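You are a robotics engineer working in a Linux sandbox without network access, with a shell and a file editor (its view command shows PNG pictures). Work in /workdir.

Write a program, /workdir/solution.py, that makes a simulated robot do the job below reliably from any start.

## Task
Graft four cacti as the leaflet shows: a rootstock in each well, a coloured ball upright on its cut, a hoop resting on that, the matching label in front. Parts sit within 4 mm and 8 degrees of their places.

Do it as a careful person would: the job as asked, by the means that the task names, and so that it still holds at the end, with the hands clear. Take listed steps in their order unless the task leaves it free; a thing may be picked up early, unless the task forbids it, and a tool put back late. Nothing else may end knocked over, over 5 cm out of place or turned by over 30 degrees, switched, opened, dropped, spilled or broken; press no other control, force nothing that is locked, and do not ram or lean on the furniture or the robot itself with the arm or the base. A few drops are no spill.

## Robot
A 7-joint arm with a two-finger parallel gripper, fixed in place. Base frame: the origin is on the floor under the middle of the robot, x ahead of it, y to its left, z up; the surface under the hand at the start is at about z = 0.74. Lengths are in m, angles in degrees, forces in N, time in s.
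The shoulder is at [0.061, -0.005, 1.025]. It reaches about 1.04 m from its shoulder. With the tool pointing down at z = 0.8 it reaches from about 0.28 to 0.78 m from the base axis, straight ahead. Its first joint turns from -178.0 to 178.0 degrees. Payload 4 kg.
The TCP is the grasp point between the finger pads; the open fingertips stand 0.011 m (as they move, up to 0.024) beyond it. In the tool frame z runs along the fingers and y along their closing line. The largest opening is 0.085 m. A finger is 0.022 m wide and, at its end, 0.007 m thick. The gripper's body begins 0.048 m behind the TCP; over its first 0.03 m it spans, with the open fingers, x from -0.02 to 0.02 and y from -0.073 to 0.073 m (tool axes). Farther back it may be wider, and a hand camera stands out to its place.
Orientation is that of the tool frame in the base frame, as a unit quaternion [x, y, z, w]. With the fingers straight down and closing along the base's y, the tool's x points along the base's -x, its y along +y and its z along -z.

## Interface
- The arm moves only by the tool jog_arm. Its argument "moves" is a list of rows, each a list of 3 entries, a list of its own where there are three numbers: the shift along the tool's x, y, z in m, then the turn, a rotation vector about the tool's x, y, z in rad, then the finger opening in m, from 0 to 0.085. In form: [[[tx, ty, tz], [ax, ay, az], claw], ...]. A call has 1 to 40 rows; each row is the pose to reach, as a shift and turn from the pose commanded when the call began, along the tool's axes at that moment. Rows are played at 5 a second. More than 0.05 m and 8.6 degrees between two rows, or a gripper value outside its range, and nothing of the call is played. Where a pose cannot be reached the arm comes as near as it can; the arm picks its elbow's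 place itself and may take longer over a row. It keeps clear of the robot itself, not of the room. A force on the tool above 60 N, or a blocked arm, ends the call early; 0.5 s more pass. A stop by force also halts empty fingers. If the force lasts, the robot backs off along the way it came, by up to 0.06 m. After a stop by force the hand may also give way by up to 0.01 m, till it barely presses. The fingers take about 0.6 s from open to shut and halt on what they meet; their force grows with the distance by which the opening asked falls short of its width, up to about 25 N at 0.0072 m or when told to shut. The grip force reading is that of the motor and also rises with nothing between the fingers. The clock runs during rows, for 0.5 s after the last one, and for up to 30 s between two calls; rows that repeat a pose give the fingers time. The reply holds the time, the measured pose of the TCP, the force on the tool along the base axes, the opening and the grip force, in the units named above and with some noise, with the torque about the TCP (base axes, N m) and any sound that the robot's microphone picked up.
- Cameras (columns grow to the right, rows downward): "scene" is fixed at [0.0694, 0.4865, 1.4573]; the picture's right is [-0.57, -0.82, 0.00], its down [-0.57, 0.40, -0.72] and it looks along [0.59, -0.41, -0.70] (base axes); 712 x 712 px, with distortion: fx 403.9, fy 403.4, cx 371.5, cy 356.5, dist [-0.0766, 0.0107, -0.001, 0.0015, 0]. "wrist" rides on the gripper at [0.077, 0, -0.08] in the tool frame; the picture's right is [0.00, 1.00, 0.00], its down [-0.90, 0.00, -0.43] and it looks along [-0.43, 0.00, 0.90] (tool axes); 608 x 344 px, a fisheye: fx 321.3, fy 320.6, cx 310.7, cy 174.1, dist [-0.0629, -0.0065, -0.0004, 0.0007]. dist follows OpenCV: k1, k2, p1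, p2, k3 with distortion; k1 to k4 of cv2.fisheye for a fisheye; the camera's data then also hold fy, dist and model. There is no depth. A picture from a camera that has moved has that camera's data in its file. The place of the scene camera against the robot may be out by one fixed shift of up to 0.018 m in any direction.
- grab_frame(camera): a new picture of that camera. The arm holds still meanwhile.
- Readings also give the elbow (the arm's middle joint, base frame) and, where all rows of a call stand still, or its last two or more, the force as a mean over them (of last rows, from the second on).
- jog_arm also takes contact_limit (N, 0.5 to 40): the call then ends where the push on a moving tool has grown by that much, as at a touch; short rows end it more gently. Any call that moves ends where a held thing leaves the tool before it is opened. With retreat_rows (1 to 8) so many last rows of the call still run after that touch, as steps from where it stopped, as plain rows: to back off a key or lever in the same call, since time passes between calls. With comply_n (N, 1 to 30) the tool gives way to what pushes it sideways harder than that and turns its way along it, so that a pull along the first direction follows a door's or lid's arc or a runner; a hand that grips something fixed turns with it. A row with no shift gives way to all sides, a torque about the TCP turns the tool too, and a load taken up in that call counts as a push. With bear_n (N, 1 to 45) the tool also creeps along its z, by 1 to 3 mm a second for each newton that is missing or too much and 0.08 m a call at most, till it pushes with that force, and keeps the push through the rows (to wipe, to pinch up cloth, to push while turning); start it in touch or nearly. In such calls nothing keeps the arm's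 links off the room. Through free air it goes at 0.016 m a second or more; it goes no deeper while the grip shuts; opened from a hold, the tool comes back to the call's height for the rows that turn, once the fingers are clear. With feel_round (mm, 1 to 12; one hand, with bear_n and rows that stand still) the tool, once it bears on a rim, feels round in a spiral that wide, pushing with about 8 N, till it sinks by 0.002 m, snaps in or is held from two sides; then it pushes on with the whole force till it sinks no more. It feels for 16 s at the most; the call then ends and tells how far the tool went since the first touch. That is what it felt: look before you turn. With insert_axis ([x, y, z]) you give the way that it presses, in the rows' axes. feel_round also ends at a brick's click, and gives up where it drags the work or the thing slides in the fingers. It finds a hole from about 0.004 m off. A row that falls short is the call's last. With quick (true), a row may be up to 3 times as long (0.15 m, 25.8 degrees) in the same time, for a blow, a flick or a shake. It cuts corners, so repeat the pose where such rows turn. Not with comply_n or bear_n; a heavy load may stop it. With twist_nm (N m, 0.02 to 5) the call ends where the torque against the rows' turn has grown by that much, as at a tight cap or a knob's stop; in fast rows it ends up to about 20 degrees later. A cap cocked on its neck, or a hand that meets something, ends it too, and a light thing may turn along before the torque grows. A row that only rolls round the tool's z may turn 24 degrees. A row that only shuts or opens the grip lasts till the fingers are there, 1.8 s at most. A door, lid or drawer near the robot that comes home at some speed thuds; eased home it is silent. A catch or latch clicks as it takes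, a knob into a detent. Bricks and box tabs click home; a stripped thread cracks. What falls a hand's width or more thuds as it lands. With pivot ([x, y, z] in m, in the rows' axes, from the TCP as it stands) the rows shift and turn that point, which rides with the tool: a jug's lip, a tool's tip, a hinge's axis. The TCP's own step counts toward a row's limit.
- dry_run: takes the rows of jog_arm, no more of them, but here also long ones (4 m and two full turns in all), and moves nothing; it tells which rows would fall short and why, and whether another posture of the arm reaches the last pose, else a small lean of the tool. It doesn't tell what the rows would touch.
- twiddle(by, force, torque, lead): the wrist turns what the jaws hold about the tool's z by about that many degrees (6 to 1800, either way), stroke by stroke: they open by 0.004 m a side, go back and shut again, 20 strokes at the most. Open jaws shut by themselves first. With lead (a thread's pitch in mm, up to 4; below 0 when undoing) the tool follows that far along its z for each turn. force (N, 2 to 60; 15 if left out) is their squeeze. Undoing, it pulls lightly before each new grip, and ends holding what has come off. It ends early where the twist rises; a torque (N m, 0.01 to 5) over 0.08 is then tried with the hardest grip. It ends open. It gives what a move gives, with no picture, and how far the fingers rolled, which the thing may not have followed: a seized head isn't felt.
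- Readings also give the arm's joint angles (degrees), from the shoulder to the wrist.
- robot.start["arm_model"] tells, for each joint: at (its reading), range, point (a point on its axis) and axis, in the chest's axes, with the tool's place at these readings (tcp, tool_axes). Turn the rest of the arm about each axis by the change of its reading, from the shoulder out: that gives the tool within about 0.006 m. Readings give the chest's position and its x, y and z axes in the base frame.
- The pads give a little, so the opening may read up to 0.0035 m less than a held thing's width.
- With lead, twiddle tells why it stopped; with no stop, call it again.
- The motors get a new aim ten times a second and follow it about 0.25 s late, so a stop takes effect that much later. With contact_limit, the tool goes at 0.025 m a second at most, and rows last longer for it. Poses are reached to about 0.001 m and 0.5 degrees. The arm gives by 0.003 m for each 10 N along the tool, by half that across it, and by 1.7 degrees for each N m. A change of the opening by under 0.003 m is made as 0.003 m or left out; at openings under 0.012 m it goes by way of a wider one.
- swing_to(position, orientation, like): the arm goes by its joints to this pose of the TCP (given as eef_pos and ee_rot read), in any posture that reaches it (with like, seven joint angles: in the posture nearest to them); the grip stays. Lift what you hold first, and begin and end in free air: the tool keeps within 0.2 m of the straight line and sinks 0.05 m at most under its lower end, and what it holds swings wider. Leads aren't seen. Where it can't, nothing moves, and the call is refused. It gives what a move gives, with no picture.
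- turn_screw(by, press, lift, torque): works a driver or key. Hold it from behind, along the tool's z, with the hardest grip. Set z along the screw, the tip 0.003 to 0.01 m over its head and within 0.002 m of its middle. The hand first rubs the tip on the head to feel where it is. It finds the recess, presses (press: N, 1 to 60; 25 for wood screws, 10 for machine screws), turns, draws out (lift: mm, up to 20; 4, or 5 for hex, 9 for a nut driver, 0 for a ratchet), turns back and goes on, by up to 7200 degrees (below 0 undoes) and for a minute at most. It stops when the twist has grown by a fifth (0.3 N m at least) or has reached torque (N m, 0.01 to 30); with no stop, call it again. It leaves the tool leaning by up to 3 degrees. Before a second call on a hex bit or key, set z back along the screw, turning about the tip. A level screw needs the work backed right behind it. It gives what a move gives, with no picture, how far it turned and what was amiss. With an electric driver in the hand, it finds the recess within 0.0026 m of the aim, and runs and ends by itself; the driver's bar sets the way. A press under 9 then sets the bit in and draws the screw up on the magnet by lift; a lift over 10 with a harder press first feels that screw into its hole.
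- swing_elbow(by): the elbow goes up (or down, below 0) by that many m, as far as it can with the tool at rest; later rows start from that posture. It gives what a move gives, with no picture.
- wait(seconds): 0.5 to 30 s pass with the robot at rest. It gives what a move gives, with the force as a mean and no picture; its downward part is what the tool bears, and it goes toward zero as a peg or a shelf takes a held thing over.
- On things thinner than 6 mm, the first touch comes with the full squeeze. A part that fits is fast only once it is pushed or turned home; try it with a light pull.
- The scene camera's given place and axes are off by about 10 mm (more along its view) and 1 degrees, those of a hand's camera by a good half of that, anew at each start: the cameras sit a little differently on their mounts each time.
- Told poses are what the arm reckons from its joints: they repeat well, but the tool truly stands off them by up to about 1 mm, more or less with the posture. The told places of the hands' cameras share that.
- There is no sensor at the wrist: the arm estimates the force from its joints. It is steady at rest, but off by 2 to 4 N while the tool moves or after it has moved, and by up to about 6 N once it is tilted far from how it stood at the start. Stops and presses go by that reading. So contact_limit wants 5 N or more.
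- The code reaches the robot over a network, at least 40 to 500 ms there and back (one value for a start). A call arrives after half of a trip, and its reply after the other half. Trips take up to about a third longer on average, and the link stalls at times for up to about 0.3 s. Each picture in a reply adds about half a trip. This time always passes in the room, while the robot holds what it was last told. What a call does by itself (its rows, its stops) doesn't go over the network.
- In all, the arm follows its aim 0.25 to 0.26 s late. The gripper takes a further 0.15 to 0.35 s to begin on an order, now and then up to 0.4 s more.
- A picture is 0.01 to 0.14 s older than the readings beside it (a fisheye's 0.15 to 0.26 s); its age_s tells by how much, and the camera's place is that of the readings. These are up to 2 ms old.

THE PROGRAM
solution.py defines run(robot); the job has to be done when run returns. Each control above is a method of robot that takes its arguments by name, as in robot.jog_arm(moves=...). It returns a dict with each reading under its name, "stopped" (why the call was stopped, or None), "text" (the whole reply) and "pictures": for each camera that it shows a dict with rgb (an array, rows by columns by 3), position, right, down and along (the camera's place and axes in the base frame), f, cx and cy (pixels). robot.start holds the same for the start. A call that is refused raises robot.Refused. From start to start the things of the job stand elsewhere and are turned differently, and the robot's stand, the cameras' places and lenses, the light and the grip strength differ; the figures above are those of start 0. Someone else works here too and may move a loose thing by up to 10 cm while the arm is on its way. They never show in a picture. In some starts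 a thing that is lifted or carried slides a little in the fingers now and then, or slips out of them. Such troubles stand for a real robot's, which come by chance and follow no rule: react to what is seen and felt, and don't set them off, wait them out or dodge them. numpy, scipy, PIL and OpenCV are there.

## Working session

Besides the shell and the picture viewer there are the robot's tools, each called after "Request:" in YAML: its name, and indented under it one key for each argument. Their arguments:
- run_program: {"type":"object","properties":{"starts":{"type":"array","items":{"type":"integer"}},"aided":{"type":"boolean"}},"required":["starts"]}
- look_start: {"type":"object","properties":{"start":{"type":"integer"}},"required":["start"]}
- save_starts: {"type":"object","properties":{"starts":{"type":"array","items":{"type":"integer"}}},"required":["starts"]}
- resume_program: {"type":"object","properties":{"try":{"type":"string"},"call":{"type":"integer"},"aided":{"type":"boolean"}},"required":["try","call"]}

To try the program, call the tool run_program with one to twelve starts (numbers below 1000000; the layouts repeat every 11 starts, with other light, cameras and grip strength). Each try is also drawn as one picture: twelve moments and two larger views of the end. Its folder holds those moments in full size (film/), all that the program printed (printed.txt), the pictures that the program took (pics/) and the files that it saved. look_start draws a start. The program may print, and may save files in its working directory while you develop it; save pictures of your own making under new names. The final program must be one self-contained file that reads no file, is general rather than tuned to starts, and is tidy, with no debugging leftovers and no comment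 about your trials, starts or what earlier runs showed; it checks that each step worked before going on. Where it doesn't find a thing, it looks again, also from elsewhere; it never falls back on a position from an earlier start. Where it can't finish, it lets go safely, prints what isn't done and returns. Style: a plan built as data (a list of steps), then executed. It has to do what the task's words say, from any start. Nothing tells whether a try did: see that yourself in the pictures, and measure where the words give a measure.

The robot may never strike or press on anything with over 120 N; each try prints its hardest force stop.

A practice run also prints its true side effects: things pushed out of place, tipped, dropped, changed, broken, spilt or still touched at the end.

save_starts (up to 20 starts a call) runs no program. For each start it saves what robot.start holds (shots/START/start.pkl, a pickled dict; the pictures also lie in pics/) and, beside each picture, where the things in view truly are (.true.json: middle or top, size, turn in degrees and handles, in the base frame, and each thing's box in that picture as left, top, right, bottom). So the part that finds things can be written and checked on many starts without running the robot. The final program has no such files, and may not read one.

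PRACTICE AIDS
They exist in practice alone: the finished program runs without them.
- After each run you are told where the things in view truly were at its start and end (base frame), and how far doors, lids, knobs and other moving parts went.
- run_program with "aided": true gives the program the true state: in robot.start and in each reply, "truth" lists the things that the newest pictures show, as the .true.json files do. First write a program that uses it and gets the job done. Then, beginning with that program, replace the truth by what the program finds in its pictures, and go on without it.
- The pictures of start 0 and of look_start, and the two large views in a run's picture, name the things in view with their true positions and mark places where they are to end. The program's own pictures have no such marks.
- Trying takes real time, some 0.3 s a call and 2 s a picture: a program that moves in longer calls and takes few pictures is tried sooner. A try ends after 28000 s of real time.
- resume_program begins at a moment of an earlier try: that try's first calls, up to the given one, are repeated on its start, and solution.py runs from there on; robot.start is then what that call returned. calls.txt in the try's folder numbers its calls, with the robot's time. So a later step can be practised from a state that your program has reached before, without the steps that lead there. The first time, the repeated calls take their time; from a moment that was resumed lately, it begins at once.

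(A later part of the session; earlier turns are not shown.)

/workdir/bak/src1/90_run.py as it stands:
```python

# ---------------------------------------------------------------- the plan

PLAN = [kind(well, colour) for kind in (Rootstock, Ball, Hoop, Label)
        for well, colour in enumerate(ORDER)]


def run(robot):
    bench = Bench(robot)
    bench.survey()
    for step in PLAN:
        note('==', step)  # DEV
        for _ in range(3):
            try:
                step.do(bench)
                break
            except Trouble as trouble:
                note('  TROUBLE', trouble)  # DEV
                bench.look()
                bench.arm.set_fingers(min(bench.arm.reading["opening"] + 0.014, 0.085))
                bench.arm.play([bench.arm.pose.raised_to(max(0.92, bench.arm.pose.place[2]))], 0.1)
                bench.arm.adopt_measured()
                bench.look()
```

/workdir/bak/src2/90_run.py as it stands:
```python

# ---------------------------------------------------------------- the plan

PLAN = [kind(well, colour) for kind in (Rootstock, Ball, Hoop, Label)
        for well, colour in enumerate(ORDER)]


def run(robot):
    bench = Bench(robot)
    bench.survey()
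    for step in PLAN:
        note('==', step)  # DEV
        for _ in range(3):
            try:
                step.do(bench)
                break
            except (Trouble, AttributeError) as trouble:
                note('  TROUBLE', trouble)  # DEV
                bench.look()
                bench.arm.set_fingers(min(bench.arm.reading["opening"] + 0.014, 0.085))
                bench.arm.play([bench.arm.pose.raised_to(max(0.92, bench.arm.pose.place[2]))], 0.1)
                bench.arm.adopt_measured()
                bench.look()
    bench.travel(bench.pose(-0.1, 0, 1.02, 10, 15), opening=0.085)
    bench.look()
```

```bash
cd /workdir && cat src/80_handling.py src/85_stock.py src/90_run.py
```

```text
# ---------------------------------------------------------------- handling

# Places in the block's frame where a part may be set down on the table.
SPOTS = np.array([[-0.19, -0.2, TABLE], [-0.19, 0.0, TABLE], [-0.19, 0.2, TABLE],
                  [-0.08, 0.30, TABLE], [0.02, 0.28, TABLE]])
HANDY = 95  # a part is laid with its top turned this far from the direction away from the robot


@dataclass(frozen=True)
class Berth:
    """A pose in which the held part can be let go, on the table or at a (board, index)."""
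    pose: Pose
    socket: tuple = ()


def seat_berths(bench, grip, sockets, spins):
    return [Berth(grip.standing(grip.part.seat(board, bench.boards[board], index), spin), (board, index))
            for board, index in sockets for spin in spins]


def store_berths(bench, grip):
    """Where a part can stand until it is needed: a plant on the table, the others in the rack."""
    part = grip.part
    if isinstance(part, Plant):
        return [Berth(grip.standing(bench.block.nudged([*spot + part.foot * UP, 0, 0, 0]), spin))
                for spot in SPOTS for spin in range(0, 360, 30)]
    seats = [part.seat(RACK, bench.boards[RACK], index) for index in range(len(RACK.row))]
    free = [(RACK, index) for index, seat in enumerate(seats)
            if all(np.linalg.norm(seat.place - thing.frame.place) > 0.015 for thing in bench.loose)]
    return seat_berths(bench, grip, free, part.spins)


def table_berths(bench, grip):
    """Where a fallen part can be laid so that it is handy to stand up."""
    return [Berth(grip.laying(place, azimuth(place) + HANDY)) for place in bench.block.world(SPOTS)]


def is_laid_out(bench, thing):
    middle, top = thing.frame.world(thing.kind.middle), azimuth(thing.frame.axes[:, 2])
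    return thing.frame.lean < 110 and any(
        apart(middle, place) < 0.03 and abs(wrapped(top - azimuth(place) - HANDY)) < 20
        for place in bench.block.world(SPOTS))


def best_berth(bench, grip, berths):
    """The roomiest and nearest of the berths, or None if none can be used."""
    points = np.concatenate([grip.hand, grip.held.world(grip.part.shape.points)])

    def cost(berth):
        return (bench.cost(berth.pose.shifted(0.002 * UP), grip.hand if berth.socket else points)
                + 0.02 * apart(berth.pose.place, grip.pose.place))

    best = min(berths, key=cost, default=None)
    return best if best and cost(best) < np.inf else None


def close_on(arm, grip):
    width = arm.set_fingers(grip.width - grip.part.squeeze)
    note('  width', width, arm.reading['grasp_force'], arm.reading['wrist_force'])  # DEV
    if not max(grip.width - 0.0038, 0.001) < width < grip.width + 0.003:
        raise Trouble("the fingers did not close on it")
    arm.load = grip


def pick(bench, thing, grip):
    arm, part = bench.arm, thing.kind
    bench.travel(grip.pose.shifted((0.04 + part.shape.high[2]) * UP), grip.width + 2 * part.gap)
    frame = part.confirm(bench.look(), thing)
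    if frame is None:
        raise Trouble("it is no longer there")
    pose = grip.pose.shifted(frame.place - thing.frame.place)
    arm.move(pose.raised_to(arm.pose.place[2]), speed=0.05)
    if arm.feel_to(pose.shifted(0.004 * grip.grazing * UP)) and arm.hand.place[2] > pose.place[2] + 0.003:
        raise Trouble("something is in the fingers' way")
    if grip.grazing:
        arm.feel_to(pose.shifted(-0.005 * UP), 0.002, 5)
        note('  grazed', (arm.hand.place - pose.place) * 1000, arm.reading['wrist_force'])  # DEV
    close_on(arm, grip)
    if isinstance(part, Plant) and thing.stands:
        held = (part.fit([bench.look()], frame, LEVEL_SHIFTS) or frame).within(arm.hand)
        if np.linalg.norm(held.place - grip.held.place) < 0.005:
            arm.load = replace(grip, held=Frame(held.place * [1, 0, 1], grip.held.axes))


def release(arm, opening):
    """Open the fingers and draw them back along themselves."""
    arm.load = None
    arm.set_fingers(opening)
    arm.move(arm.pose.shifted(-0.045 * arm.pose.axes[:, 2]), speed=0.05)


def deliver(bench, berth):
    """Take the held part to a berth and leave it there."""
    arm, part, held = bench.arm, bench.arm.load.part, bench.arm.load.held
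    start, end = (pose.frame.carrying(held).within(bench.block) for pose in (arm.pose, berth.pose))
    bench.carry(berth.pose.shifted(part.hover * UP), part.corners(start, end))
    if berth.socket:
        part.put_in(bench, *berth.socket)
    else:
        arm.feel_to(berth.pose.shifted(-0.01 * UP), 0.006, 5)
        note('  down', (arm.hand.place - berth.pose.place) * 1000)  # DEV
    release(arm, arm.load.width + 2 * part.gap)


def relocate(bench, thing, berths_for):
    """Move a thing to one of the berths for its grip; tells whether there was a way to."""
    part = thing.kind
    grips = part.standing_grips(thing.frame) if thing.stands else part.fallen_grips(thing.frame)
    costs = np.array([bench.cost(grip.pose, grip.hand) + 2e-6 * grip.upright_tilt ** 2 for grip in grips])
    loose, bench.loose = bench.loose, [other for other in bench.loose if other is not thing]
    for index in np.argsort(costs)[:np.isfinite(costs).sum()]:
        berth = best_berth(bench, grips[index], berths_for(bench, grips[index]))
        if berth:
            note('  relocate', part, thing.frame, grips[index].pose, grips[index].width, costs[index], berth.pose, berth.socket[1:])  # DEV
            pick(bench, thing, grips[index])
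            deliver(bench, berth)
            return True
    note('  no way', part, thing.frame, np.isfinite(costs).sum())  # DEV
    bench.loose = loose
    return False


def let_go(bench):
    """After a mishap, put away what the hand holds and draw back."""
    arm = bench.arm
    try:
        berth = arm.load and best_berth(bench, arm.load, store_berths(bench, arm.load))
        if berth:
            deliver(bench, berth)
            return
    except Trouble as trouble:
        print(f"While putting a part away: {trouble}.")
    try:
        if arm.load:
            arm.feel_to(arm.pose.raised_to(TABLE), 0.015)
        release(arm, max(arm.opening, arm.reading["opening"] + 0.012 * (arm.reading["grasp_force"] > 3)))
    except Trouble as trouble:
        print(f"While letting go: {trouble}.")


# ---------------------------------------------------------------- taking stock

# Hand poses as x, y, z, heading and tilt, in the frame of the block or, for RACK_LOOK, the rack.
BLOCK_LOOKS = [(-0.06, 0.07, 0.95, 0, 22), (-0.06, -0.07, 0.95, 0, 22)]
RACK_LOOK = (-0.085, 0.005, 0.955, 0, 25)
RACK_SEARCH = [(-0.08, -0.33, 0.96, 0, 25), (-0.08, -0.25, 1.02, -30, 20), (-0.08, 0.33, 0.96, 20, 25)]
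PLANT_SEARCH = [(-0.02, 0.29, 0.98, 25, 8), (-0.10, 0.30, 0.98, 100, 0), (0.04, 0.27, 0.97, 60, 10),
                (-0.16, 0.30, 0.98, 40, 0)]
TABLE_SEARCH = box((-0.16, 0.0, 0.14), (-0.4, -0.2, 0.0, 0.2, 0.42), (TABLE,))


def missing(bench):
    """How many of each kind of part are neither seated nor known to lie anywhere."""
    return Counter(step.part for step in PLAN) - Counter(thing.kind for thing in bench.parts)


def find_rack(bench):
    """Find the rack by the labels and hoops that stand in it."""
    for view in bench.looks(bench.pose(*station) for station in RACK_SEARCH):
        bars = patches(view, view.painted(BLUE), RACK.top + Hoop.height, (0.09, 0.014), bench.block)
        if len(bars) >= len(RACK.row):
            rack = Frame.upright(*np.mean(bars[:len(RACK.row)], 0)[:2], bench.block.yaw)
            view.boards.append(Thing(RACK, rack))
            pairs = racked(view, rack, slack=0.01)
            shifts = [frame.place - thing.frame.place for thing, frame in pairs if thing.kind != Hoop()]
            note('  rack', rack, np.array(shifts) * 1000)  # DEV
            if len(shifts) >= 2:
                bench.boards[RACK] = replace(rack, place=rack.place + at_height(np.median(shifts, 0), 0))
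                bench.loose += [thing for thing, _ in racked(view, bench.boards[RACK])]
                return
    raise Trouble("the rack is not found")


def racked(view, rack, slack=0.002):
    """The things that stand in the rack's places, each with its frame as seen."""
    pegs = dict.fromkeys(step.part for step in PLAN if isinstance(step.part, Peg))
    things = [Thing(part, part.seat(RACK, rack, index)) for part in pegs for index in range(len(RACK.row))]
    return [(thing, frame) for thing in things if (frame := thing.kind.sits([view], thing.frame, slack))]


def find_plants(bench):
    """Find the rootstocks and balls that stand ready on the table."""
    for view in bench.looks(bench.pose(*station) for station in PLANT_SEARCH):
        for part in missing(bench):
            for frame in part.spot(view, bench.block, bench.parts) if isinstance(part, Plant) else []:
                if missing(bench)[part] and all(apart(frame.place, thing.frame.place) > 0.03
                                                for thing in bench.parts):
                    bench.loose.append(Thing(part, frame))
                    note('  spotted', part, frame, truly(part, frame))  # DEV
        if not any(isinstance(part, Plant) for part in missing(bench)):
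            return


def check_block(bench):
    """See which steps are done."""
    views = list(bench.looks(bench.pose(*station) for station in BLOCK_LOOKS))
    before, bench.seated = bench.seated, {}
    for step in reversed(PLAN):
        seat = step.part.seat(BLOCK, bench.block, step.well)
        frame = step.part.sits(views, seat, 0.002 * (step in before), bench.seated.values())
        if frame:
            bench.seated[step] = Thing(step.part, frame)


def check_rack(bench):
    """See what is left in the rack."""
    for view in bench.looks([bench.pose(*RACK_LOOK, board=RACK)]):
        bench.boards[RACK] = refine_board(view, RACK, bench.boards[RACK], least=4) or bench.boards[RACK]
        note('  rack', bench.boards[RACK].within(bench.block))  # DEV
        bench.loose = [thing for thing in bench.loose if isinstance(thing.kind, Plant) or not thing.stands]
        bench.loose += [thing for thing, _ in racked(view, bench.boards[RACK])]


def check_plants(bench):
    """Forget the plants that are no longer where they stood."""
    def is_gone(thing, view):
        x, _, z = bench.arm.hand.local(thing.frame.place) - CAMERA
        in_view = view.sees(view.project(thing.frame.place), 30) and azimuth([z, -x]) < 35
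        return in_view and thing.kind.shows(view, thing.frame) < 0.1

    for view in bench.looks([bench.pose(*PLANT_SEARCH[1])]):
        bench.loose = [thing for thing in bench.loose
                       if not (isinstance(thing.kind, Plant) and is_gone(thing, view))]


def examine(bench, part, place):
    """The part as it stands or lies near a place, seen from all round, or None."""
    views = bench.looks_round(place)
    frame = part.make_out(views, place, bench.parts) if views else None
    if frame is None or any(thing.distance(frame.place[None]) < 0.001 for thing in bench.parts):
        note('  examined', part, place, None, frame)  # DEV
        return None
    frame = part.scrutinise(bench, frame)
    note('  examined', part, place, frame, frame and truly(part, frame))  # DEV
    if frame.lean < part.most_lean:
        yaw = bench.block.yaw + (frame.yaw - bench.block.yaw + 90) % 180 - 90
        foot = frame.world(-part.foot * UP)
        x, y, _ = foot if isinstance(part, Peg) else frame.place
        frame = Frame.upright(x, y, yaw, TABLE + part.foot if foot[2] < TABLE + 0.005 else frame.place[2])
    return Thing(part, frame)


def search(bench, part, near):
    """Look over the table for a part that has gone astray, beginning near a place."""
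    tried = []
    for target in sorted(bench.block.world(TABLE_SEARCH), key=lambda target: apart(target, near)):
        cameras = (at_height(target, 1.03) - back * unit(at_height(target, 0)) for back in (0.03, 0.1, 0.2))
        poses = [pose for camera in cameras if (pose := bench.vantage(target, camera))]
        for view in bench.looks(poses[:1], beyond=0):
            mask = view.painted(part.probes[0][0]) * view.clear_of(bench.parts)
            for place in patches(view, mask, RACK.top, (0.012, 0.012), bench.block):
                if (apart(place, target) < 0.2 and bench.block.local(place)[0] < 0.2
                        and all(apart(place, other) > 0.05 for other in tried)):
                    tried.append(place)
                    thing = examine(bench, part, place)
                    if thing or len(tried) > 8:
                        return thing
    return None


def take_stock(bench, vain_searches):
    """Learn anew which parts are seated and where the others are."""
    near = bench.arm.pose.place
    check_block(bench)
    plants_left = any(isinstance(thing.kind, Plant) for thing in bench.loose)
    if plants_left:
        check_plants(bench)
    if not plants_left or any(isinstance(part, Peg) for part in missing(bench)):
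        check_rack(bench)
    for part in sorted(missing(bench).elements(), key=lambda part: -part.foot):
        if vain_searches[part] < 2:
            note('  !! missing', part)  # DEV
            thing = search(bench, part, near)
            if thing:
                bench.loose.append(thing)
            else:
                vain_searches[part] += 1


# ---------------------------------------------------------------- the plan

@dataclass(frozen=True)
class Step:
    """A part and the well where it belongs; all steps of a stage come before the next stage."""
    stage: int
    part: Part
    well: int

    def __str__(self):
        return f"the {self.part} at well {self.well + 1}"


PLAN = [*(Step(1, Rootstock(), well) for well in reversed(range(len(ORDER)))),
        *(Step(2, Ball(colour), well) for well, colour in enumerate(ORDER)),
        *(Step(3, Hoop(), well) for well in range(len(ORDER))),
        *(Step(4, Label(colour), well) for well, colour in enumerate(ORDER))]
MOST_TRIES = 8


def next_step(bench, tries):
    """The first step that is not done though those before it at its well are, or None."""
    undone = [step for step in PLAN if step not in bench.seated]
    due = [step for step in undone if tries[step] < MOST_TRIES
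           and not any(other.well == step.well and other.stage < step.stage for other in undone)]
    return min(due, key=lambda step: (step.stage, tries[step] // 3), default=None)


def advance(bench, step):
    """Seat the step's part, or do the next thing that has to happen before that."""
    fallen = [thing for thing in bench.loose if not thing.stands]
    for thing in sorted(fallen, key=lambda thing: -thing.frame.place[2]):
        if relocate(bench, thing, store_berths):
            return
        if not is_laid_out(bench, thing) and relocate(bench, thing, table_berths):
            return

    cover = Step(3, Hoop(), step.well)
    if step.stage < cover.stage and cover in bench.seated:
        hoop = Thing(cover.part, bench.seated.pop(cover).frame)
        if relocate(bench, hoop, store_berths):
            return
        raise Trouble("the hoop above it can't be taken off")

    def berths(bench, grip):
        return seat_berths(bench, grip, [(BLOCK, step.well)], step.part.spins if isinstance(step.part, Plant) else [0])

    ready = [thing for thing in bench.loose if thing.kind == step.part and thing.stands]
    ready.sort(key=lambda thing: apart(thing.frame.place, bench.block.place))
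    if not any(relocate(bench, thing, berths) for thing in ready):
        raise Trouble("it can't be reached" if ready else "it is not found standing")


def execute(bench):
    tries, vain_searches = Counter(), Counter()
    bench.find_block()
    find_rack(bench)
    find_plants(bench)
    current = not missing(bench)
    for _ in range(len(PLAN) * MOST_TRIES):
        step = None
        try:
            if not current:
                take_stock(bench, vain_searches)
            step, current = next_step(bench, tries), False
            if step is None:
                return
            note('==', step)  # DEV
            tries[step] += 1
            advance(bench, step)
        except Trouble as trouble:
            note('  TROUBLE', trouble)  # DEV
            print(f"Trouble with {step or 'looking round'}: {trouble}.")
            let_go(bench)


def run(robot):
    bench = Bench(robot)
    try:
        execute(bench)
    except (Trouble, robot.Refused) as trouble:
        note('  TROUBLE', trouble)  # DEV
        print(f"Can't go on: {trouble}.")
        let_go(bench)
    undone = [str(step) for step in PLAN if step not in bench.seated]
    print(f"Not done: {', '.join(undone)}." if undone else "All four cacti are grafted.")
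```

```bash
cd /workdir && cat src/30_block.py src/40_sight.py
```

```text
# ---------------------------------------------------------------- the block and the rack

WOOD_COLOUR = np.array([1.28, 1.0, 0.69])


class Board:
    """A wooden board with a row of four places, each with a slot and two holes."""
    CHAMFER, HOLE, SLOT = 0.0015, (0.0027, 0.0027), (0.0015, 0.0065)

    def __init__(self, top, pitch, slot_x, half_length):
        self.top, self.slot_x, self.half_length = top, slot_x, half_length
        self.row = pitch * np.array([1.5, 0.5, -0.5, -1.5])
        self.marks = [(np.array([x, y, top - self.CHAMFER]), size) for y in self.row
                      for x, size in ((slot_x, self.SLOT), (-LEG_X, self.HOLE), (LEG_X, self.HOLE))]
        xs, ends = np.array([slot_x - 0.014, 0.055]), np.array([-1, 1])
        brackets = box(xs.mean() + 0.012 * ends, (half_length + 0.022) * ends, (TABLE, TABLE + 0.004))
        self.shape = Shape(plain=(box(xs, half_length * ends, (TABLE - 0.02, top)), brackets))


BLOCK = Board(top=0.776, pitch=0.08, slot_x=-0.066, half_length=0.165)
RACK = Board(top=0.770, pitch=0.05, slot_x=-0.090, half_length=0.100)


def is_wood(rgb):
    red, green, blue = np.moveaxis(rgb, -1, 0)
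    return (red > green) & (green > 1.15 * blue) & (green > 0.55 * red) & (red > 40)


def spot_block(view):
    """A rough frame of the block from its row of four dark wells, or None."""
    cell = 0.003
    xs, ys = np.arange(-0.3, 1.1, cell), np.arange(-1.0, 1.0, cell)
    rgb, seen = view.level_map(view.rgb, xs, ys, BLOCK.top)
    light = cv2.GaussianBlur(np.log(rgb[..., 0] + rgb[..., 1] + 10), (0, 0), 1.0)

    def beside(image, distance, angle):
        dx, dy = distance / cell * turn("z", angle)[:2, 0]
        return cv2.warpAffine(image, np.float32([[1, 0, -dx], [0, 1, -dy]]), image.shape[::-1])

    rims = np.sort([beside(light, 0.031, a) - beside(light, 0.016, a) for a in range(0, 360, 30)], 0)
    wood = cv2.blur(is_wood(rgb).astype(np.float32), (21, 21))
    well = (np.clip(rims[:6].mean(0), 0, 0.4) * seen * wood).astype(np.float32)
    best, found = 0.4, None
    for yaw in range(-90, 90, 2):
        row = np.array([beside(well, y, yaw + 90) for y in BLOCK.row])
        score = cv2.GaussianBlur(row.min(0) + row.mean(0), (0, 0), 1.0)
        j, i = np.unravel_index(score.argmax(), score.shape)
        if score[j, i] > best:
            faces_robot = turn("z", yaw)[:2, 0] @ [xs[i], ys[j]] > 0
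            best, found = score[j, i], Frame.upright(xs[i], ys[j], yaw if faces_robot else yaw + 180)
    return found


def find_mark(view, frame, mark, slack):
    """The pixel of a dark hole or slot in clear wood within `slack` of its place, or None."""
    point, (half_x, half_y) = mark
    if unit(view.place - frame.world(point))[2] < 0.7:
        return None
    cell = 0.00025
    nx, ny, reach = (int(length / cell) for length in (half_x + 0.003, half_y + 0.003, slack))
    gx, gy = np.meshgrid(np.arange(-nx, nx + 1) * cell, np.arange(-ny, ny + 1) * cell)
    around = np.linalg.norm([gx / half_x, gy / half_y], 2 if half_x == half_y else np.inf, 0) > 1
    pattern = cv2.GaussianBlur(around.astype(np.float32), (0, 0), 2.0)
    rim = (pattern > 0.99).astype(np.float32)
    xs, ys = (at + np.arange(-n - reach, n + reach + 1) * cell for at, n in zip(point, (nx, ny)))
    rgb, seen = view.level_map(view.rgb, xs, ys, point[2], frame)
    match = cv2.matchTemplate(rgb[..., 0] + rgb[..., 1], pattern, cv2.TM_CCOEFF_NORMED)
    clear = cv2.matchTemplate(np.float32(is_wood(rgb) & seen), rim / rim.sum(), cv2.TM_CCORR)
    _, best, _, (i, j) = cv2.minMaxLoc(match)
    if best < 0.75 or clear[j, i] < 0.95 or min(i, j) == 0 or max(i, j) == 2 * reach:
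        return None
    dx = (i - reach + peak_offset(*match[j, i - 1:i + 2])) * cell
    dy = (j - reach + peak_offset(*match[j - 1:j + 2, i])) * cell
    return view.project(frame.world(point + [dx, dy, 0]))


def find_marks(view, board, frame, slack):
    """A board's holes and slots that the view shows: points in its frame, and their pixels."""
    found = [(mark[0], find_mark(view, frame, mark, slack)) for mark in board.marks]
    found = [[*point, *pixel] for point, pixel in found if pixel is not None]
    return np.hsplit(np.reshape(found, (-1, 5)), [3])


def refine_board(view, board, frame, slack=0.005, least=2):
    """A board's frame as this view shows it, or None if it shows too few of its marks."""
    points, pixels = find_marks(view, board, frame, slack)
    if len(points) < least:
        return None

    def misses(v):
        miss = view.project(Frame.upright(*v).world(points)) - pixels
        return np.append(miss, (v[2] - frame.yaw) * 0.01 / slack)

    fit = least_squares(misses, [*frame.place[:2], frame.yaw], x_scale=[1e-3, 1e-3, 1],
                        loss="soft_l1", f_scale=0.7)
    return Frame.upright(*fit.x)


def calibrate(views, block):
    """Fit the hand camera's mount and the block's frame to views from several sides."""
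    mount = np.zeros(6)
    for slack in (0.03, 0.004):
        sightings = [(view, *find_marks(view, BLOCK, block, slack)) for view in views]
        if sum(len(points) >= 4 for _, points, _ in sightings) < 3:
            raise Trouble("the block's holes are not seen well enough to calibrate the camera")

        def misses(v):
            rows = [v[:3] / 0.01, v[3:6] / 1.0]
            for view, points, pixels in sightings:
                view.correct(v[:6])
                rows.append((view.project(Frame.upright(*v[6:]).world(points)) - pixels).ravel())
            return np.concatenate(rows)

        fit = least_squares(misses, [*mount, *block.place[:2], block.yaw], loss="soft_l1",
                            x_scale=[1e-3] * 3 + [1] * 3 + [1e-3, 1e-3, 1])
        mount, block = fit.x[:6], Frame.upright(*fit.x[6:])
        for view in views:
            view.correct(mount)
    note('calib', np.round(mount[:3] * 1000, 1), np.round(mount[3:], 2), block, [len(s[1]) for s in sightings], np.sqrt(np.mean(fit.fun ** 2)))  # DEV
    if np.median(abs(fit.fun)) > 1.5:
        raise Trouble("the views of the block do not agree")
    return mount, block


def white_balance(views, block):
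    """Gains for red, green and blue that give the block's wood its own colour."""
    bare = block.world([[[x, y, BLOCK.top] for x in np.arange(-0.06, 0.04, 0.005)]
                        for y in BLOCK.row[:-1] - 0.04])
    pixels = [view.project(bare) for view in views]
    colours = np.concatenate([sample(v.rgb, p)[v.sees(p)] for v, p in zip(views, pixels)]) + 1
    darker = colours[colours[:, 1] <= np.median(colours[:, 1])]
    gains = WOOD_COLOUR / np.median(darker / darker[:, 1:2], 0)
    return gains / gains.min()


# ---------------------------------------------------------------- seeing the parts

@dataclass(frozen=True)
class Paint:
    """A colour: its hue, how far that may stray, and its usual and its least saturation."""
    hue: float
    spread: float
    usual: float
    palest: float

    @property
    def tint(self):
        return self.usual * np.exp(1j * np.radians(self.hue))


GROUND = Paint(29, 0, 0.35, 0)
GREEN = Paint(95, 48, 0.4, 0.14)
CLAY = Paint(10, 14, 0.55, 0.3)
BLUE = Paint(211, 25, 0.45, 0.25)
COLOURS = {"red": Paint(2, 10, 0.6, 0.42), "yellow": Paint(46, 10, 0.6, 0.45),
           "pink": Paint(-25, 17, 0.42, 0.24), "orange": Paint(20, 8, 0.6, 0.46)}


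def patches(view, mask, level, size, block):
    """Places on a level where the mask has a patch of about that size, the fullest first."""
    cell = 0.002
    under = block.local(view.place)
    xs, ys = (middle + np.arange(-0.34, 0.34, cell) for middle in under[:2])
    painted, seen = view.level_map(mask, xs, ys, level, block)
    kernel = tuple(int(length / cell) | 1 for length in size)
    filled = cv2.GaussianBlur(cv2.blur(painted * seen, kernel), (0, 0), 3.0)
    peaks = (filled > 0.3) & (filled == cv2.dilate(filled, np.ones((21, 21))))
    rows, columns = np.nonzero(peaks)
    places = []
    for best in np.argsort(-filled[peaks]):
        place = block.world([xs[columns[best]], ys[rows[best]], level])
        if all(apart(place, other) > 0.02 for other in places):
            places.append(place)
    return places[:12]


def silhouette(view, frame, solid, count=60):
    """Points of a convex solid along its outline, and the outward directions in the picture."""
    seen = (frame.world(solid) - view.place) @ view.axes
    flat = seen[:, :2] / np.maximum(seen[:, 2:], 1e-3)
    ring = cv2.convexHull(np.float32(flat), returnPoints=False)[:, 0]
    ring = np.append(ring, ring[0])
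    way = np.append(0, np.cumsum(np.linalg.norm(np.diff(flat[ring], axis=0), axis=1)))
    points, onward = (np.stack([np.interp((np.arange(count) + ahead) / count * way[-1], way, along)
                                for along in solid[ring].T], -1) for ahead in (0.5, 0.55))
    pixels = view.project(frame.world(points))
    normals = unit(view.project(frame.world(onward)) - pixels)[:, ::-1] * [1, -1]
    return points, normals * np.sign(np.sum(normals * (pixels - pixels.mean(0))))


def edge_offsets(view, paint, pixels, normals, reach):
    """How far along each normal the paint ends, and whether it was seen to end there."""
    away = paint.tint - GROUND.tint
    strength = np.float32(np.clip(((view.tint - GROUND.tint) / away).real, -0.5, 1))
    offsets = np.arange(-2 * round(reach) - 6, 2 * round(reach) + 7) / 2
    lines = pixels[:, None] + offsets[:, None] * normals[:, None]
    fall = -np.gradient(cv2.GaussianBlur(sample(strength, lines), (13, 1), 1.6), axis=1)
    inside = sample(cv2.dilate(view.painted(paint), np.ones((3, 3))), lines - 2 * normals[:, None])
    score = fall * inside * view.sees(lines) * np.exp(-0.5 * (offsets / (reach + 1)) ** 2)
    rows, best = np.arange(len(pixels)), 3 + score[:, 3:-3].argmax(1)
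    fine = peak_offset(*(fall[rows, best + k] for k in (-1, 0, 1)))
    return offsets[best] + fine / 2, score[rows, best] > 0.03


def fit_outline(views, part, start, freedom, others=()):
    """Move a part till its outline, where no others hide it, lies on the edges of its paint.

    `freedom` tells how far it may be off along and about each of its own axes.
    Returns its frame and the share of its visible outline that lies on an edge.
    """
    free = np.append(np.diag(freedom)[np.nonzero(freedom)], [np.zeros(6)], 0)
    steps = np.zeros(len(free))  # the last one lets all edges lie a little further in or out
    for search in np.minimum([0.010, 0.007, 0.004, 0.002, 0.002], max(freedom[:3])):
        frame, targets, exposed = start.nudged(steps @ free), [], 0
        for view, solid in product(views, part.shape.coloured):
            points, normals = silhouette(view, frame, solid)
            pixels = view.project(frame.world(points))
            scale = view.focal[0] / np.linalg.norm(frame.place - view.place)
            offsets, found = edge_offsets(view, part.paint, pixels, normals, search * scale)
            beside = frame.world(points) + 0.0005 * normals @ view.axes[:, :2].T
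            visible = view.sees(pixels) & ~view.hidden(beside, [Thing(part, frame), *others])
            found, exposed = found & visible, exposed + visible.sum()
            edges = pixels + offsets[:, None] * normals
            targets.append((view, points[found], normals[found], edges[found], 0.5 + 0.0003 * scale))

        def misses(v):
            moved = start.nudged(v @ free)
            return np.concatenate([
                (np.sum((view.project(moved.world(points)) - edges) * normals, 1) + 0.15 * v[-1]) / blur
                for view, points, normals, edges, blur in targets])

        def damped(v):
            miss, knee = misses(v), search / 0.002
            return np.append(v, knee * np.sign(miss) * np.sqrt(np.log1p((miss / knee) ** 2)))

        steps = least_squares(damped, steps, max_nfev=20, ftol=1e-4).x
    return start.nudged(steps @ free), np.sum(abs(misses(steps)) < 1.5) / max(exposed, 30)


def best_frame(scores, anchors, point, play):
    """The frame that scores best of those that have their `point` about at one of the anchors."""
    dice, count = np.random.default_rng(0), 6000
    turns = Rotation.from_quat(dice.normal(size=(count, 4)))
    places = dice.choice(anchors, count) - turns.apply(point)
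    for kept, spread in ((200, 1.0), (100, 0.7), (50, 0.5), (20, 0.3), (10, 0.2)):
        best = np.argsort(scores(places, turns))[-kept:].repeat(count // kept)
        places = places[best] + dice.normal(0, play * spread, (count, 3))
        turns = turns[best] * Rotation.from_rotvec(dice.normal(0, 0.2 * spread, (count, 3)))
    best = scores(places, turns).argmax()
    return Frame(places[best], turns[best].as_matrix())


def rough_frame(views, probes, around, others):
    """The frame near `around` that puts most of the probes, (paint, points) each, on their paint."""
    cell, sides = 0.003, np.array([60, 60, 54])
    corner = at_height(around - cell * sides / 2, TABLE + 0.001)
    grid = corner + cell * np.moveaxis(np.indices(sides), 0, -1)
    volumes = [np.zeros(sides) for _ in probes]
    for view in views:
        trust = 0.25 + 0.75 * view.hits(view.clear_of(others), grid)
        for volume, (paint, _) in zip(volumes, probes):
            volume += trust * view.hits(view.painted(paint), grid) / len(views)
    volumes = [volume ** 3 for volume in volumes]

    def scores(places, turns):
        return sum(ndimage.map_coordinates(
            volume, ((places - corner)[..., None] + turns.as_matrix() @ points.T).swapaxes(0, 1) / cell,
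            order=1, mode="grid-constant").mean(1) for volume, (_, points) in zip(volumes, probes))

    thickest = np.argsort(ndimage.gaussian_filter(volumes[0], 1.5), axis=None)[-200:]
    return best_frame(scores, grid.reshape(-1, 3)[thickest], probes[0][1].mean(0), 0.005)


def align_legs(views, hoop, legs, length, rolls):
    """The hoop, rolled about its bar till the given legs lie on two edges each."""
    edges = np.array([[[x, 0, -z] for z in np.linspace(0.014, length, 50)] for x in legs])
    lights = [cv2.GaussianBlur(np.log(view.rgb + 20), (0, 0), 0.7) for view in views]

    def contrast(frame):
        total, middles = 0.0, frame.world(edges)
        for view, light in zip(views, lights):
            aside = LEG_RADIUS * unit(np.cross(middles - view.place, frame.axes[:, 2]))
            left, right = view.project(middles - aside), view.project(middles + aside)
            across = 0.7 * unit(right - left)
            steps = [cv2.blur(sample(light, p + across) - sample(light, p - across), (5, 1))
                     for p in (left, right)]
            strength = np.sqrt(np.linalg.norm(steps, axis=-1)) * view.sees(left)
            total += np.log(strength.mean(-1) + 0.01).sum()
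        return total

    return max((hoop.nudged([0, aside, 0, roll, 0, 0]) for roll in rolls
                for aside in (-0.0005, 0, 0.0005)), key=contrast)


def align_spines(views, middle, spines):
    """The frame at a ball's middle that puts the most of its spines on pale dots."""
    maps = []
    for view in views:
        blur = max(0.0006 * view.focal[0] / np.linalg.norm(view.place - middle), 0.7)
        pale = cv2.GaussianBlur(np.log(view.rgb.min(-1) + 30), (0, 0), blur)
        xx, yy, xy = (cv2.Sobel(pale, -1, *order) for order in ((2, 0), (0, 2), (1, 1)))
        dots = cv2.dilate(-xx - yy - np.hypot(xx - yy, 2 * xy), np.ones((3, 3)))
        usual = np.percentile(sample(dots, view.project(middle + filling(spines, 2000)[None])), 93)
        maps.append(np.clip(dots / max(usual, 0.01), 0, 1) - 0.5)

    def scores(places, turns):
        offsets = spines @ turns.as_matrix().swapaxes(1, 2)
        return sum(np.sum(sample(dots, view.project(places[:, None] + offsets))
                          * np.clip(3 * unit(offsets) @ unit(view.place - middle), 0, 1), 1)
                   for view, dots in zip(views, maps))

    return best_frame(scores, middle[None], np.zeros(3), 0.0003)
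```

```bash
cd /workdir && cat dev/build.sh dev/inj.sh dev/hook.py dev/ed.py dev/sum.py dev/judge.py dev/tip.py; ls; ls dev
```

```text
#!/bin/sh
# dev build: all sources + hook (+ optional extra files before the hook)
cd /workdir && cat src/*.py "$@" dev/hook.py > solution.py && python3 -c "import solution"
#!/bin/sh
# inj.sh pot ball hoop label most
cd /workdir && echo "RATE_POT,RATE_BALL,RATE_HOOP,RATE_LABEL,MOST_DROPS=$1,$2,$3,$4,$5" > /tmp/rates.py && dev/build.sh /tmp/rates.py dev/inject.py

# ---- development hook
import pickle as _pk, traceback as _tb
_out = []
def note(*a):
    if not _out: _out.append(open('out.txt', 'w'))
    with np.printoptions(precision=3, suppress=True, linewidth=200):
        print(*[round(float(x), 4) if isinstance(x, (float, np.floating)) else x for x in a], file=_out[0], flush=True)
Frame.__repr__ = lambda s: 'F(%.4f %.4f %.4f y%.1f l%.1f)' % (*s.place, s.yaw, s.lean)
Pose.__repr__ = lambda s: 'P(%.4f %.4f %.4f h%.1f t%.1f)' % (*s.place, s.heading, s.tilt)
class _Spy:
    def __init__(s, robot):
        s.r = robot; s.start = robot.start; s.Refused = robot.Refused; s.n = 0
        s.f = open('log.pkl', 'wb'); s.dump('start', {}, robot.start); s.calls = open('moves.txt', 'w')
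    def dump(s, name, kw, r):
        r = dict(r)
        r['pictures'] = {c: dict(p, rgb=cv2.imencode('.png', np.asarray(p['rgb']))[1].tobytes()) for c, p in (r.get('pictures') or {}).items()}
        if name not in ('grab_frame', 'start'): r.pop('truth', None)
        _pk.dump((name, kw, r), s.f); s.f.flush()
    def __getattr__(s, name):
        def call(**kw):
            r = getattr(s.r, name)(**kw); s.n += 1; s.dump(name, kw, r)
            if name == 'grab_frame':
                _Spy.truth = r.get('truth'); note('  [pic %d]' % s.n)
            elif 'eef_pos' in r:
                print(s.n, name, r['clock'], r['eef_pos'], r['joint angles'], r['wrist_force'], r['opening'], r['grasp_force'], r.get('heard', ''), (r['stopped'] or '')[:60], file=s.calls, flush=True)
                if r.get('heard') or (r['stopped'] and 'as was asked' not in r['stopped']): note('  [call %d]' % s.n, r.get('heard'), r['stopped'])
            return r
        return call
_Spy.truth = None
def truly(part, frame):
    name, mid = {'Rootstock': ('root', 0), 'Ball': (part.colour + ' cactus', .002), 'Hoop': ('hoop', -.062), 'Label': (part.colour + ' plant', -.02)}[type(part).__name__]
    near = frame.world([0, 0, mid])
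    T = [t for t in (_Spy.truth or []) if name in t['name']]
    if not T: return ''
    t = min(T, key=lambda t: np.linalg.norm(np.array(t['centre']) - near))
    return 'TRUE-est %s yaw %s tilt %s' % (np.round((np.array(t['centre']) - near) * 1000, 1), t['yaw'], t['tilt'])
_run = run
def run(robot):
    try: _run(_Spy(robot))
    except Exception: note(_tb.format_exc()); raise
def sub(p,a,b,n=1):
    p=p if '/' in p else __import__('glob').glob('/workdir/src/'+p+'*')[0]
    s=open(p).read(); assert a in s,(p,a); open(p,'w').write(s.replace(a,b) if n==0 else s.replace(a,b,n))
def between(p,a,b,new):
    p=p if '/' in p else __import__('glob').glob('/workdir/src/'+p+'*')[0]
    s=open(p).read(); i=s.index(a); j=s.index(b,i) if b else len(s); open(p,'w').write(s[:i]+new+s[j:])
import sys,re,glob,collections
for d in sorted(sum([glob.glob('/workdir/runs/'+a+('' if 'start' in a else '_*')) for a in sys.argv[1:]],[])):
    out=[]; step=''; pic=0; last=''
    for l in open(d+'/out.txt'):
        if l.startswith('=='): step=''.join(w[0] for w in l.split()[-4:-3])+l.split()[-1]
        m=re.search(r'\[pic (\d+)',l)
        if m: pic=m.group(1)
        s=None
        if 'DROP' in l: s='DROP'
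        elif 'left the tool' in l: s='LEFT'
        elif 'examined' in l:
            m=re.search(r'examined (.*?) \[.*?\] (?:None|F\(.* l(\S+)\) (?:TRUE-est \[(.*?)\] .*tilt (\d+))?)',l)
            s='ex:%s '%m.group(1).split()[-1]+('none' if not m.group(2) else 'l%.0f/%s e%.0f'%(float(m.group(2)),m.group(4),sum(float(x)**2 for x in (m.group(3) or '999').split())**.5))
        elif 'slipped out' in l or '!! missing' in l or 'thud' in l: pass
        elif '!! missed' in l: s='miss%.0f'%float(re.search(r'(\S+) *\]',l).group(1))
        elif re.search(r'TROUBLE|\[call|Error|refused|!!|no way',l): s=l.strip().replace('TROUBLE ','').split('F(')[0][:44]
        if s: out.append((s if last==(step,pic) else '%s@%s %s'%(step,pic,s))); last=(step,pic)
    print(d.split('/')[-1],*out[:30],'...' if len(out)>30 else '',sep=' | ')
import sys,glob,pickle,re,numpy as np
for d in sorted(sum([glob.glob('/workdir/runs/'+a+('' if 'start' in a else '_*')) for a in sys.argv[1:]],[])):
    T=[]
    with open(d+'/log.pkl','rb') as f:
        try:
            while True:
                n,kw,r=pickle.load(f)
                if r.get('truth'): T.append(r['truth'])
        except EOFError: pass
    m=re.search(r'calib .* F\((\S+) (\S+) \S+ y(\S+)',open(d+'/out.txt').read()); x,y,a=map(float,m.groups()); c,s=np.cos(np.radians(a)),np.sin(np.radians(a))
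    things=[t for tt in T[-3:] for t in tt]; out=[]; ok=True
    for name,px,z in (('root',0,.795),('%s cactus',0,.853),('hoop',0,.818),('%s plant',-.066,.788)):
        es=[];ts=[]
        for w,col in enumerate(('red','yellow','pink','orange')):
            py=.12-.08*w; g=np.array([x+c*px-s*py,y+s*px+c*py,z]); nm=name%col if '%' in name else name
            t=min([t for t in things if nm in t['name']] or [dict(centre=[0,0,0],tilt=0)],key=lambda t:np.linalg.norm(t['centre']-g)); es.append(np.linalg.norm(t['centre']-g)*1000); ts.append(t['tilt'])
        out.append('%s %.1fmm %d°'%(name[-5:],max(es),max(ts))); ok&=max(es)<4 and max(ts)<8
    print(d.split('/')[-1],'OK ' if ok else 'BAD',*out,sep=' | ')
# ---- development: tumble the balls, stop before the hoops
_next = next_step
def next_step(bench, tries):
    step = _next(bench, tries)
    return step if step and step.stage < 3 else None
_deliver, _tipped = deliver, set()
def deliver(bench, berth):
    arm, part = bench.arm, bench.arm.load.part
    if not isinstance(part, Ball) or part in _tipped: return _deliver(bench, berth)
    _tipped.add(part); dice = np.random.default_rng(int(abs(bench.mount[0]) * 1e9) + len(_tipped))
    arm.move(arm.pose.raised_to(0.92))
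    arm.move(bench.pose(-0.15, dice.uniform(-.15, .1), 0.92, 90, 0))
    arm.move(replace(arm.pose, tilt=dice.uniform(60, 88)).raised_to(dice.uniform(.83, .87)))
    note('  !! DROP'); arm.load = None; arm.set_fingers(0.04); arm.move(replace(arm.pose, tilt=0).raised_to(0.92))
    raise Trouble('tumbled')
bak
dev
pics
runs
shots
solution.py
src
start0
v
base.py
build.sh
cal.pkl
cam.py
collect.py
crop.py
det.py
drops.py
ed.py
exam.py
fake.py
hook.py
hues.py
inj.sh
inject.py
judge.py
layouts.pkl
lib.py
lm.py
m1.py
m2.py
mont.py
p_view.py
plan.py
pots.py
rays.txt
rib_axis.txt
seats.py
slides.py
sum.py
t1.py
tip.py
tmp.py
tmp2.py
touch.py
```

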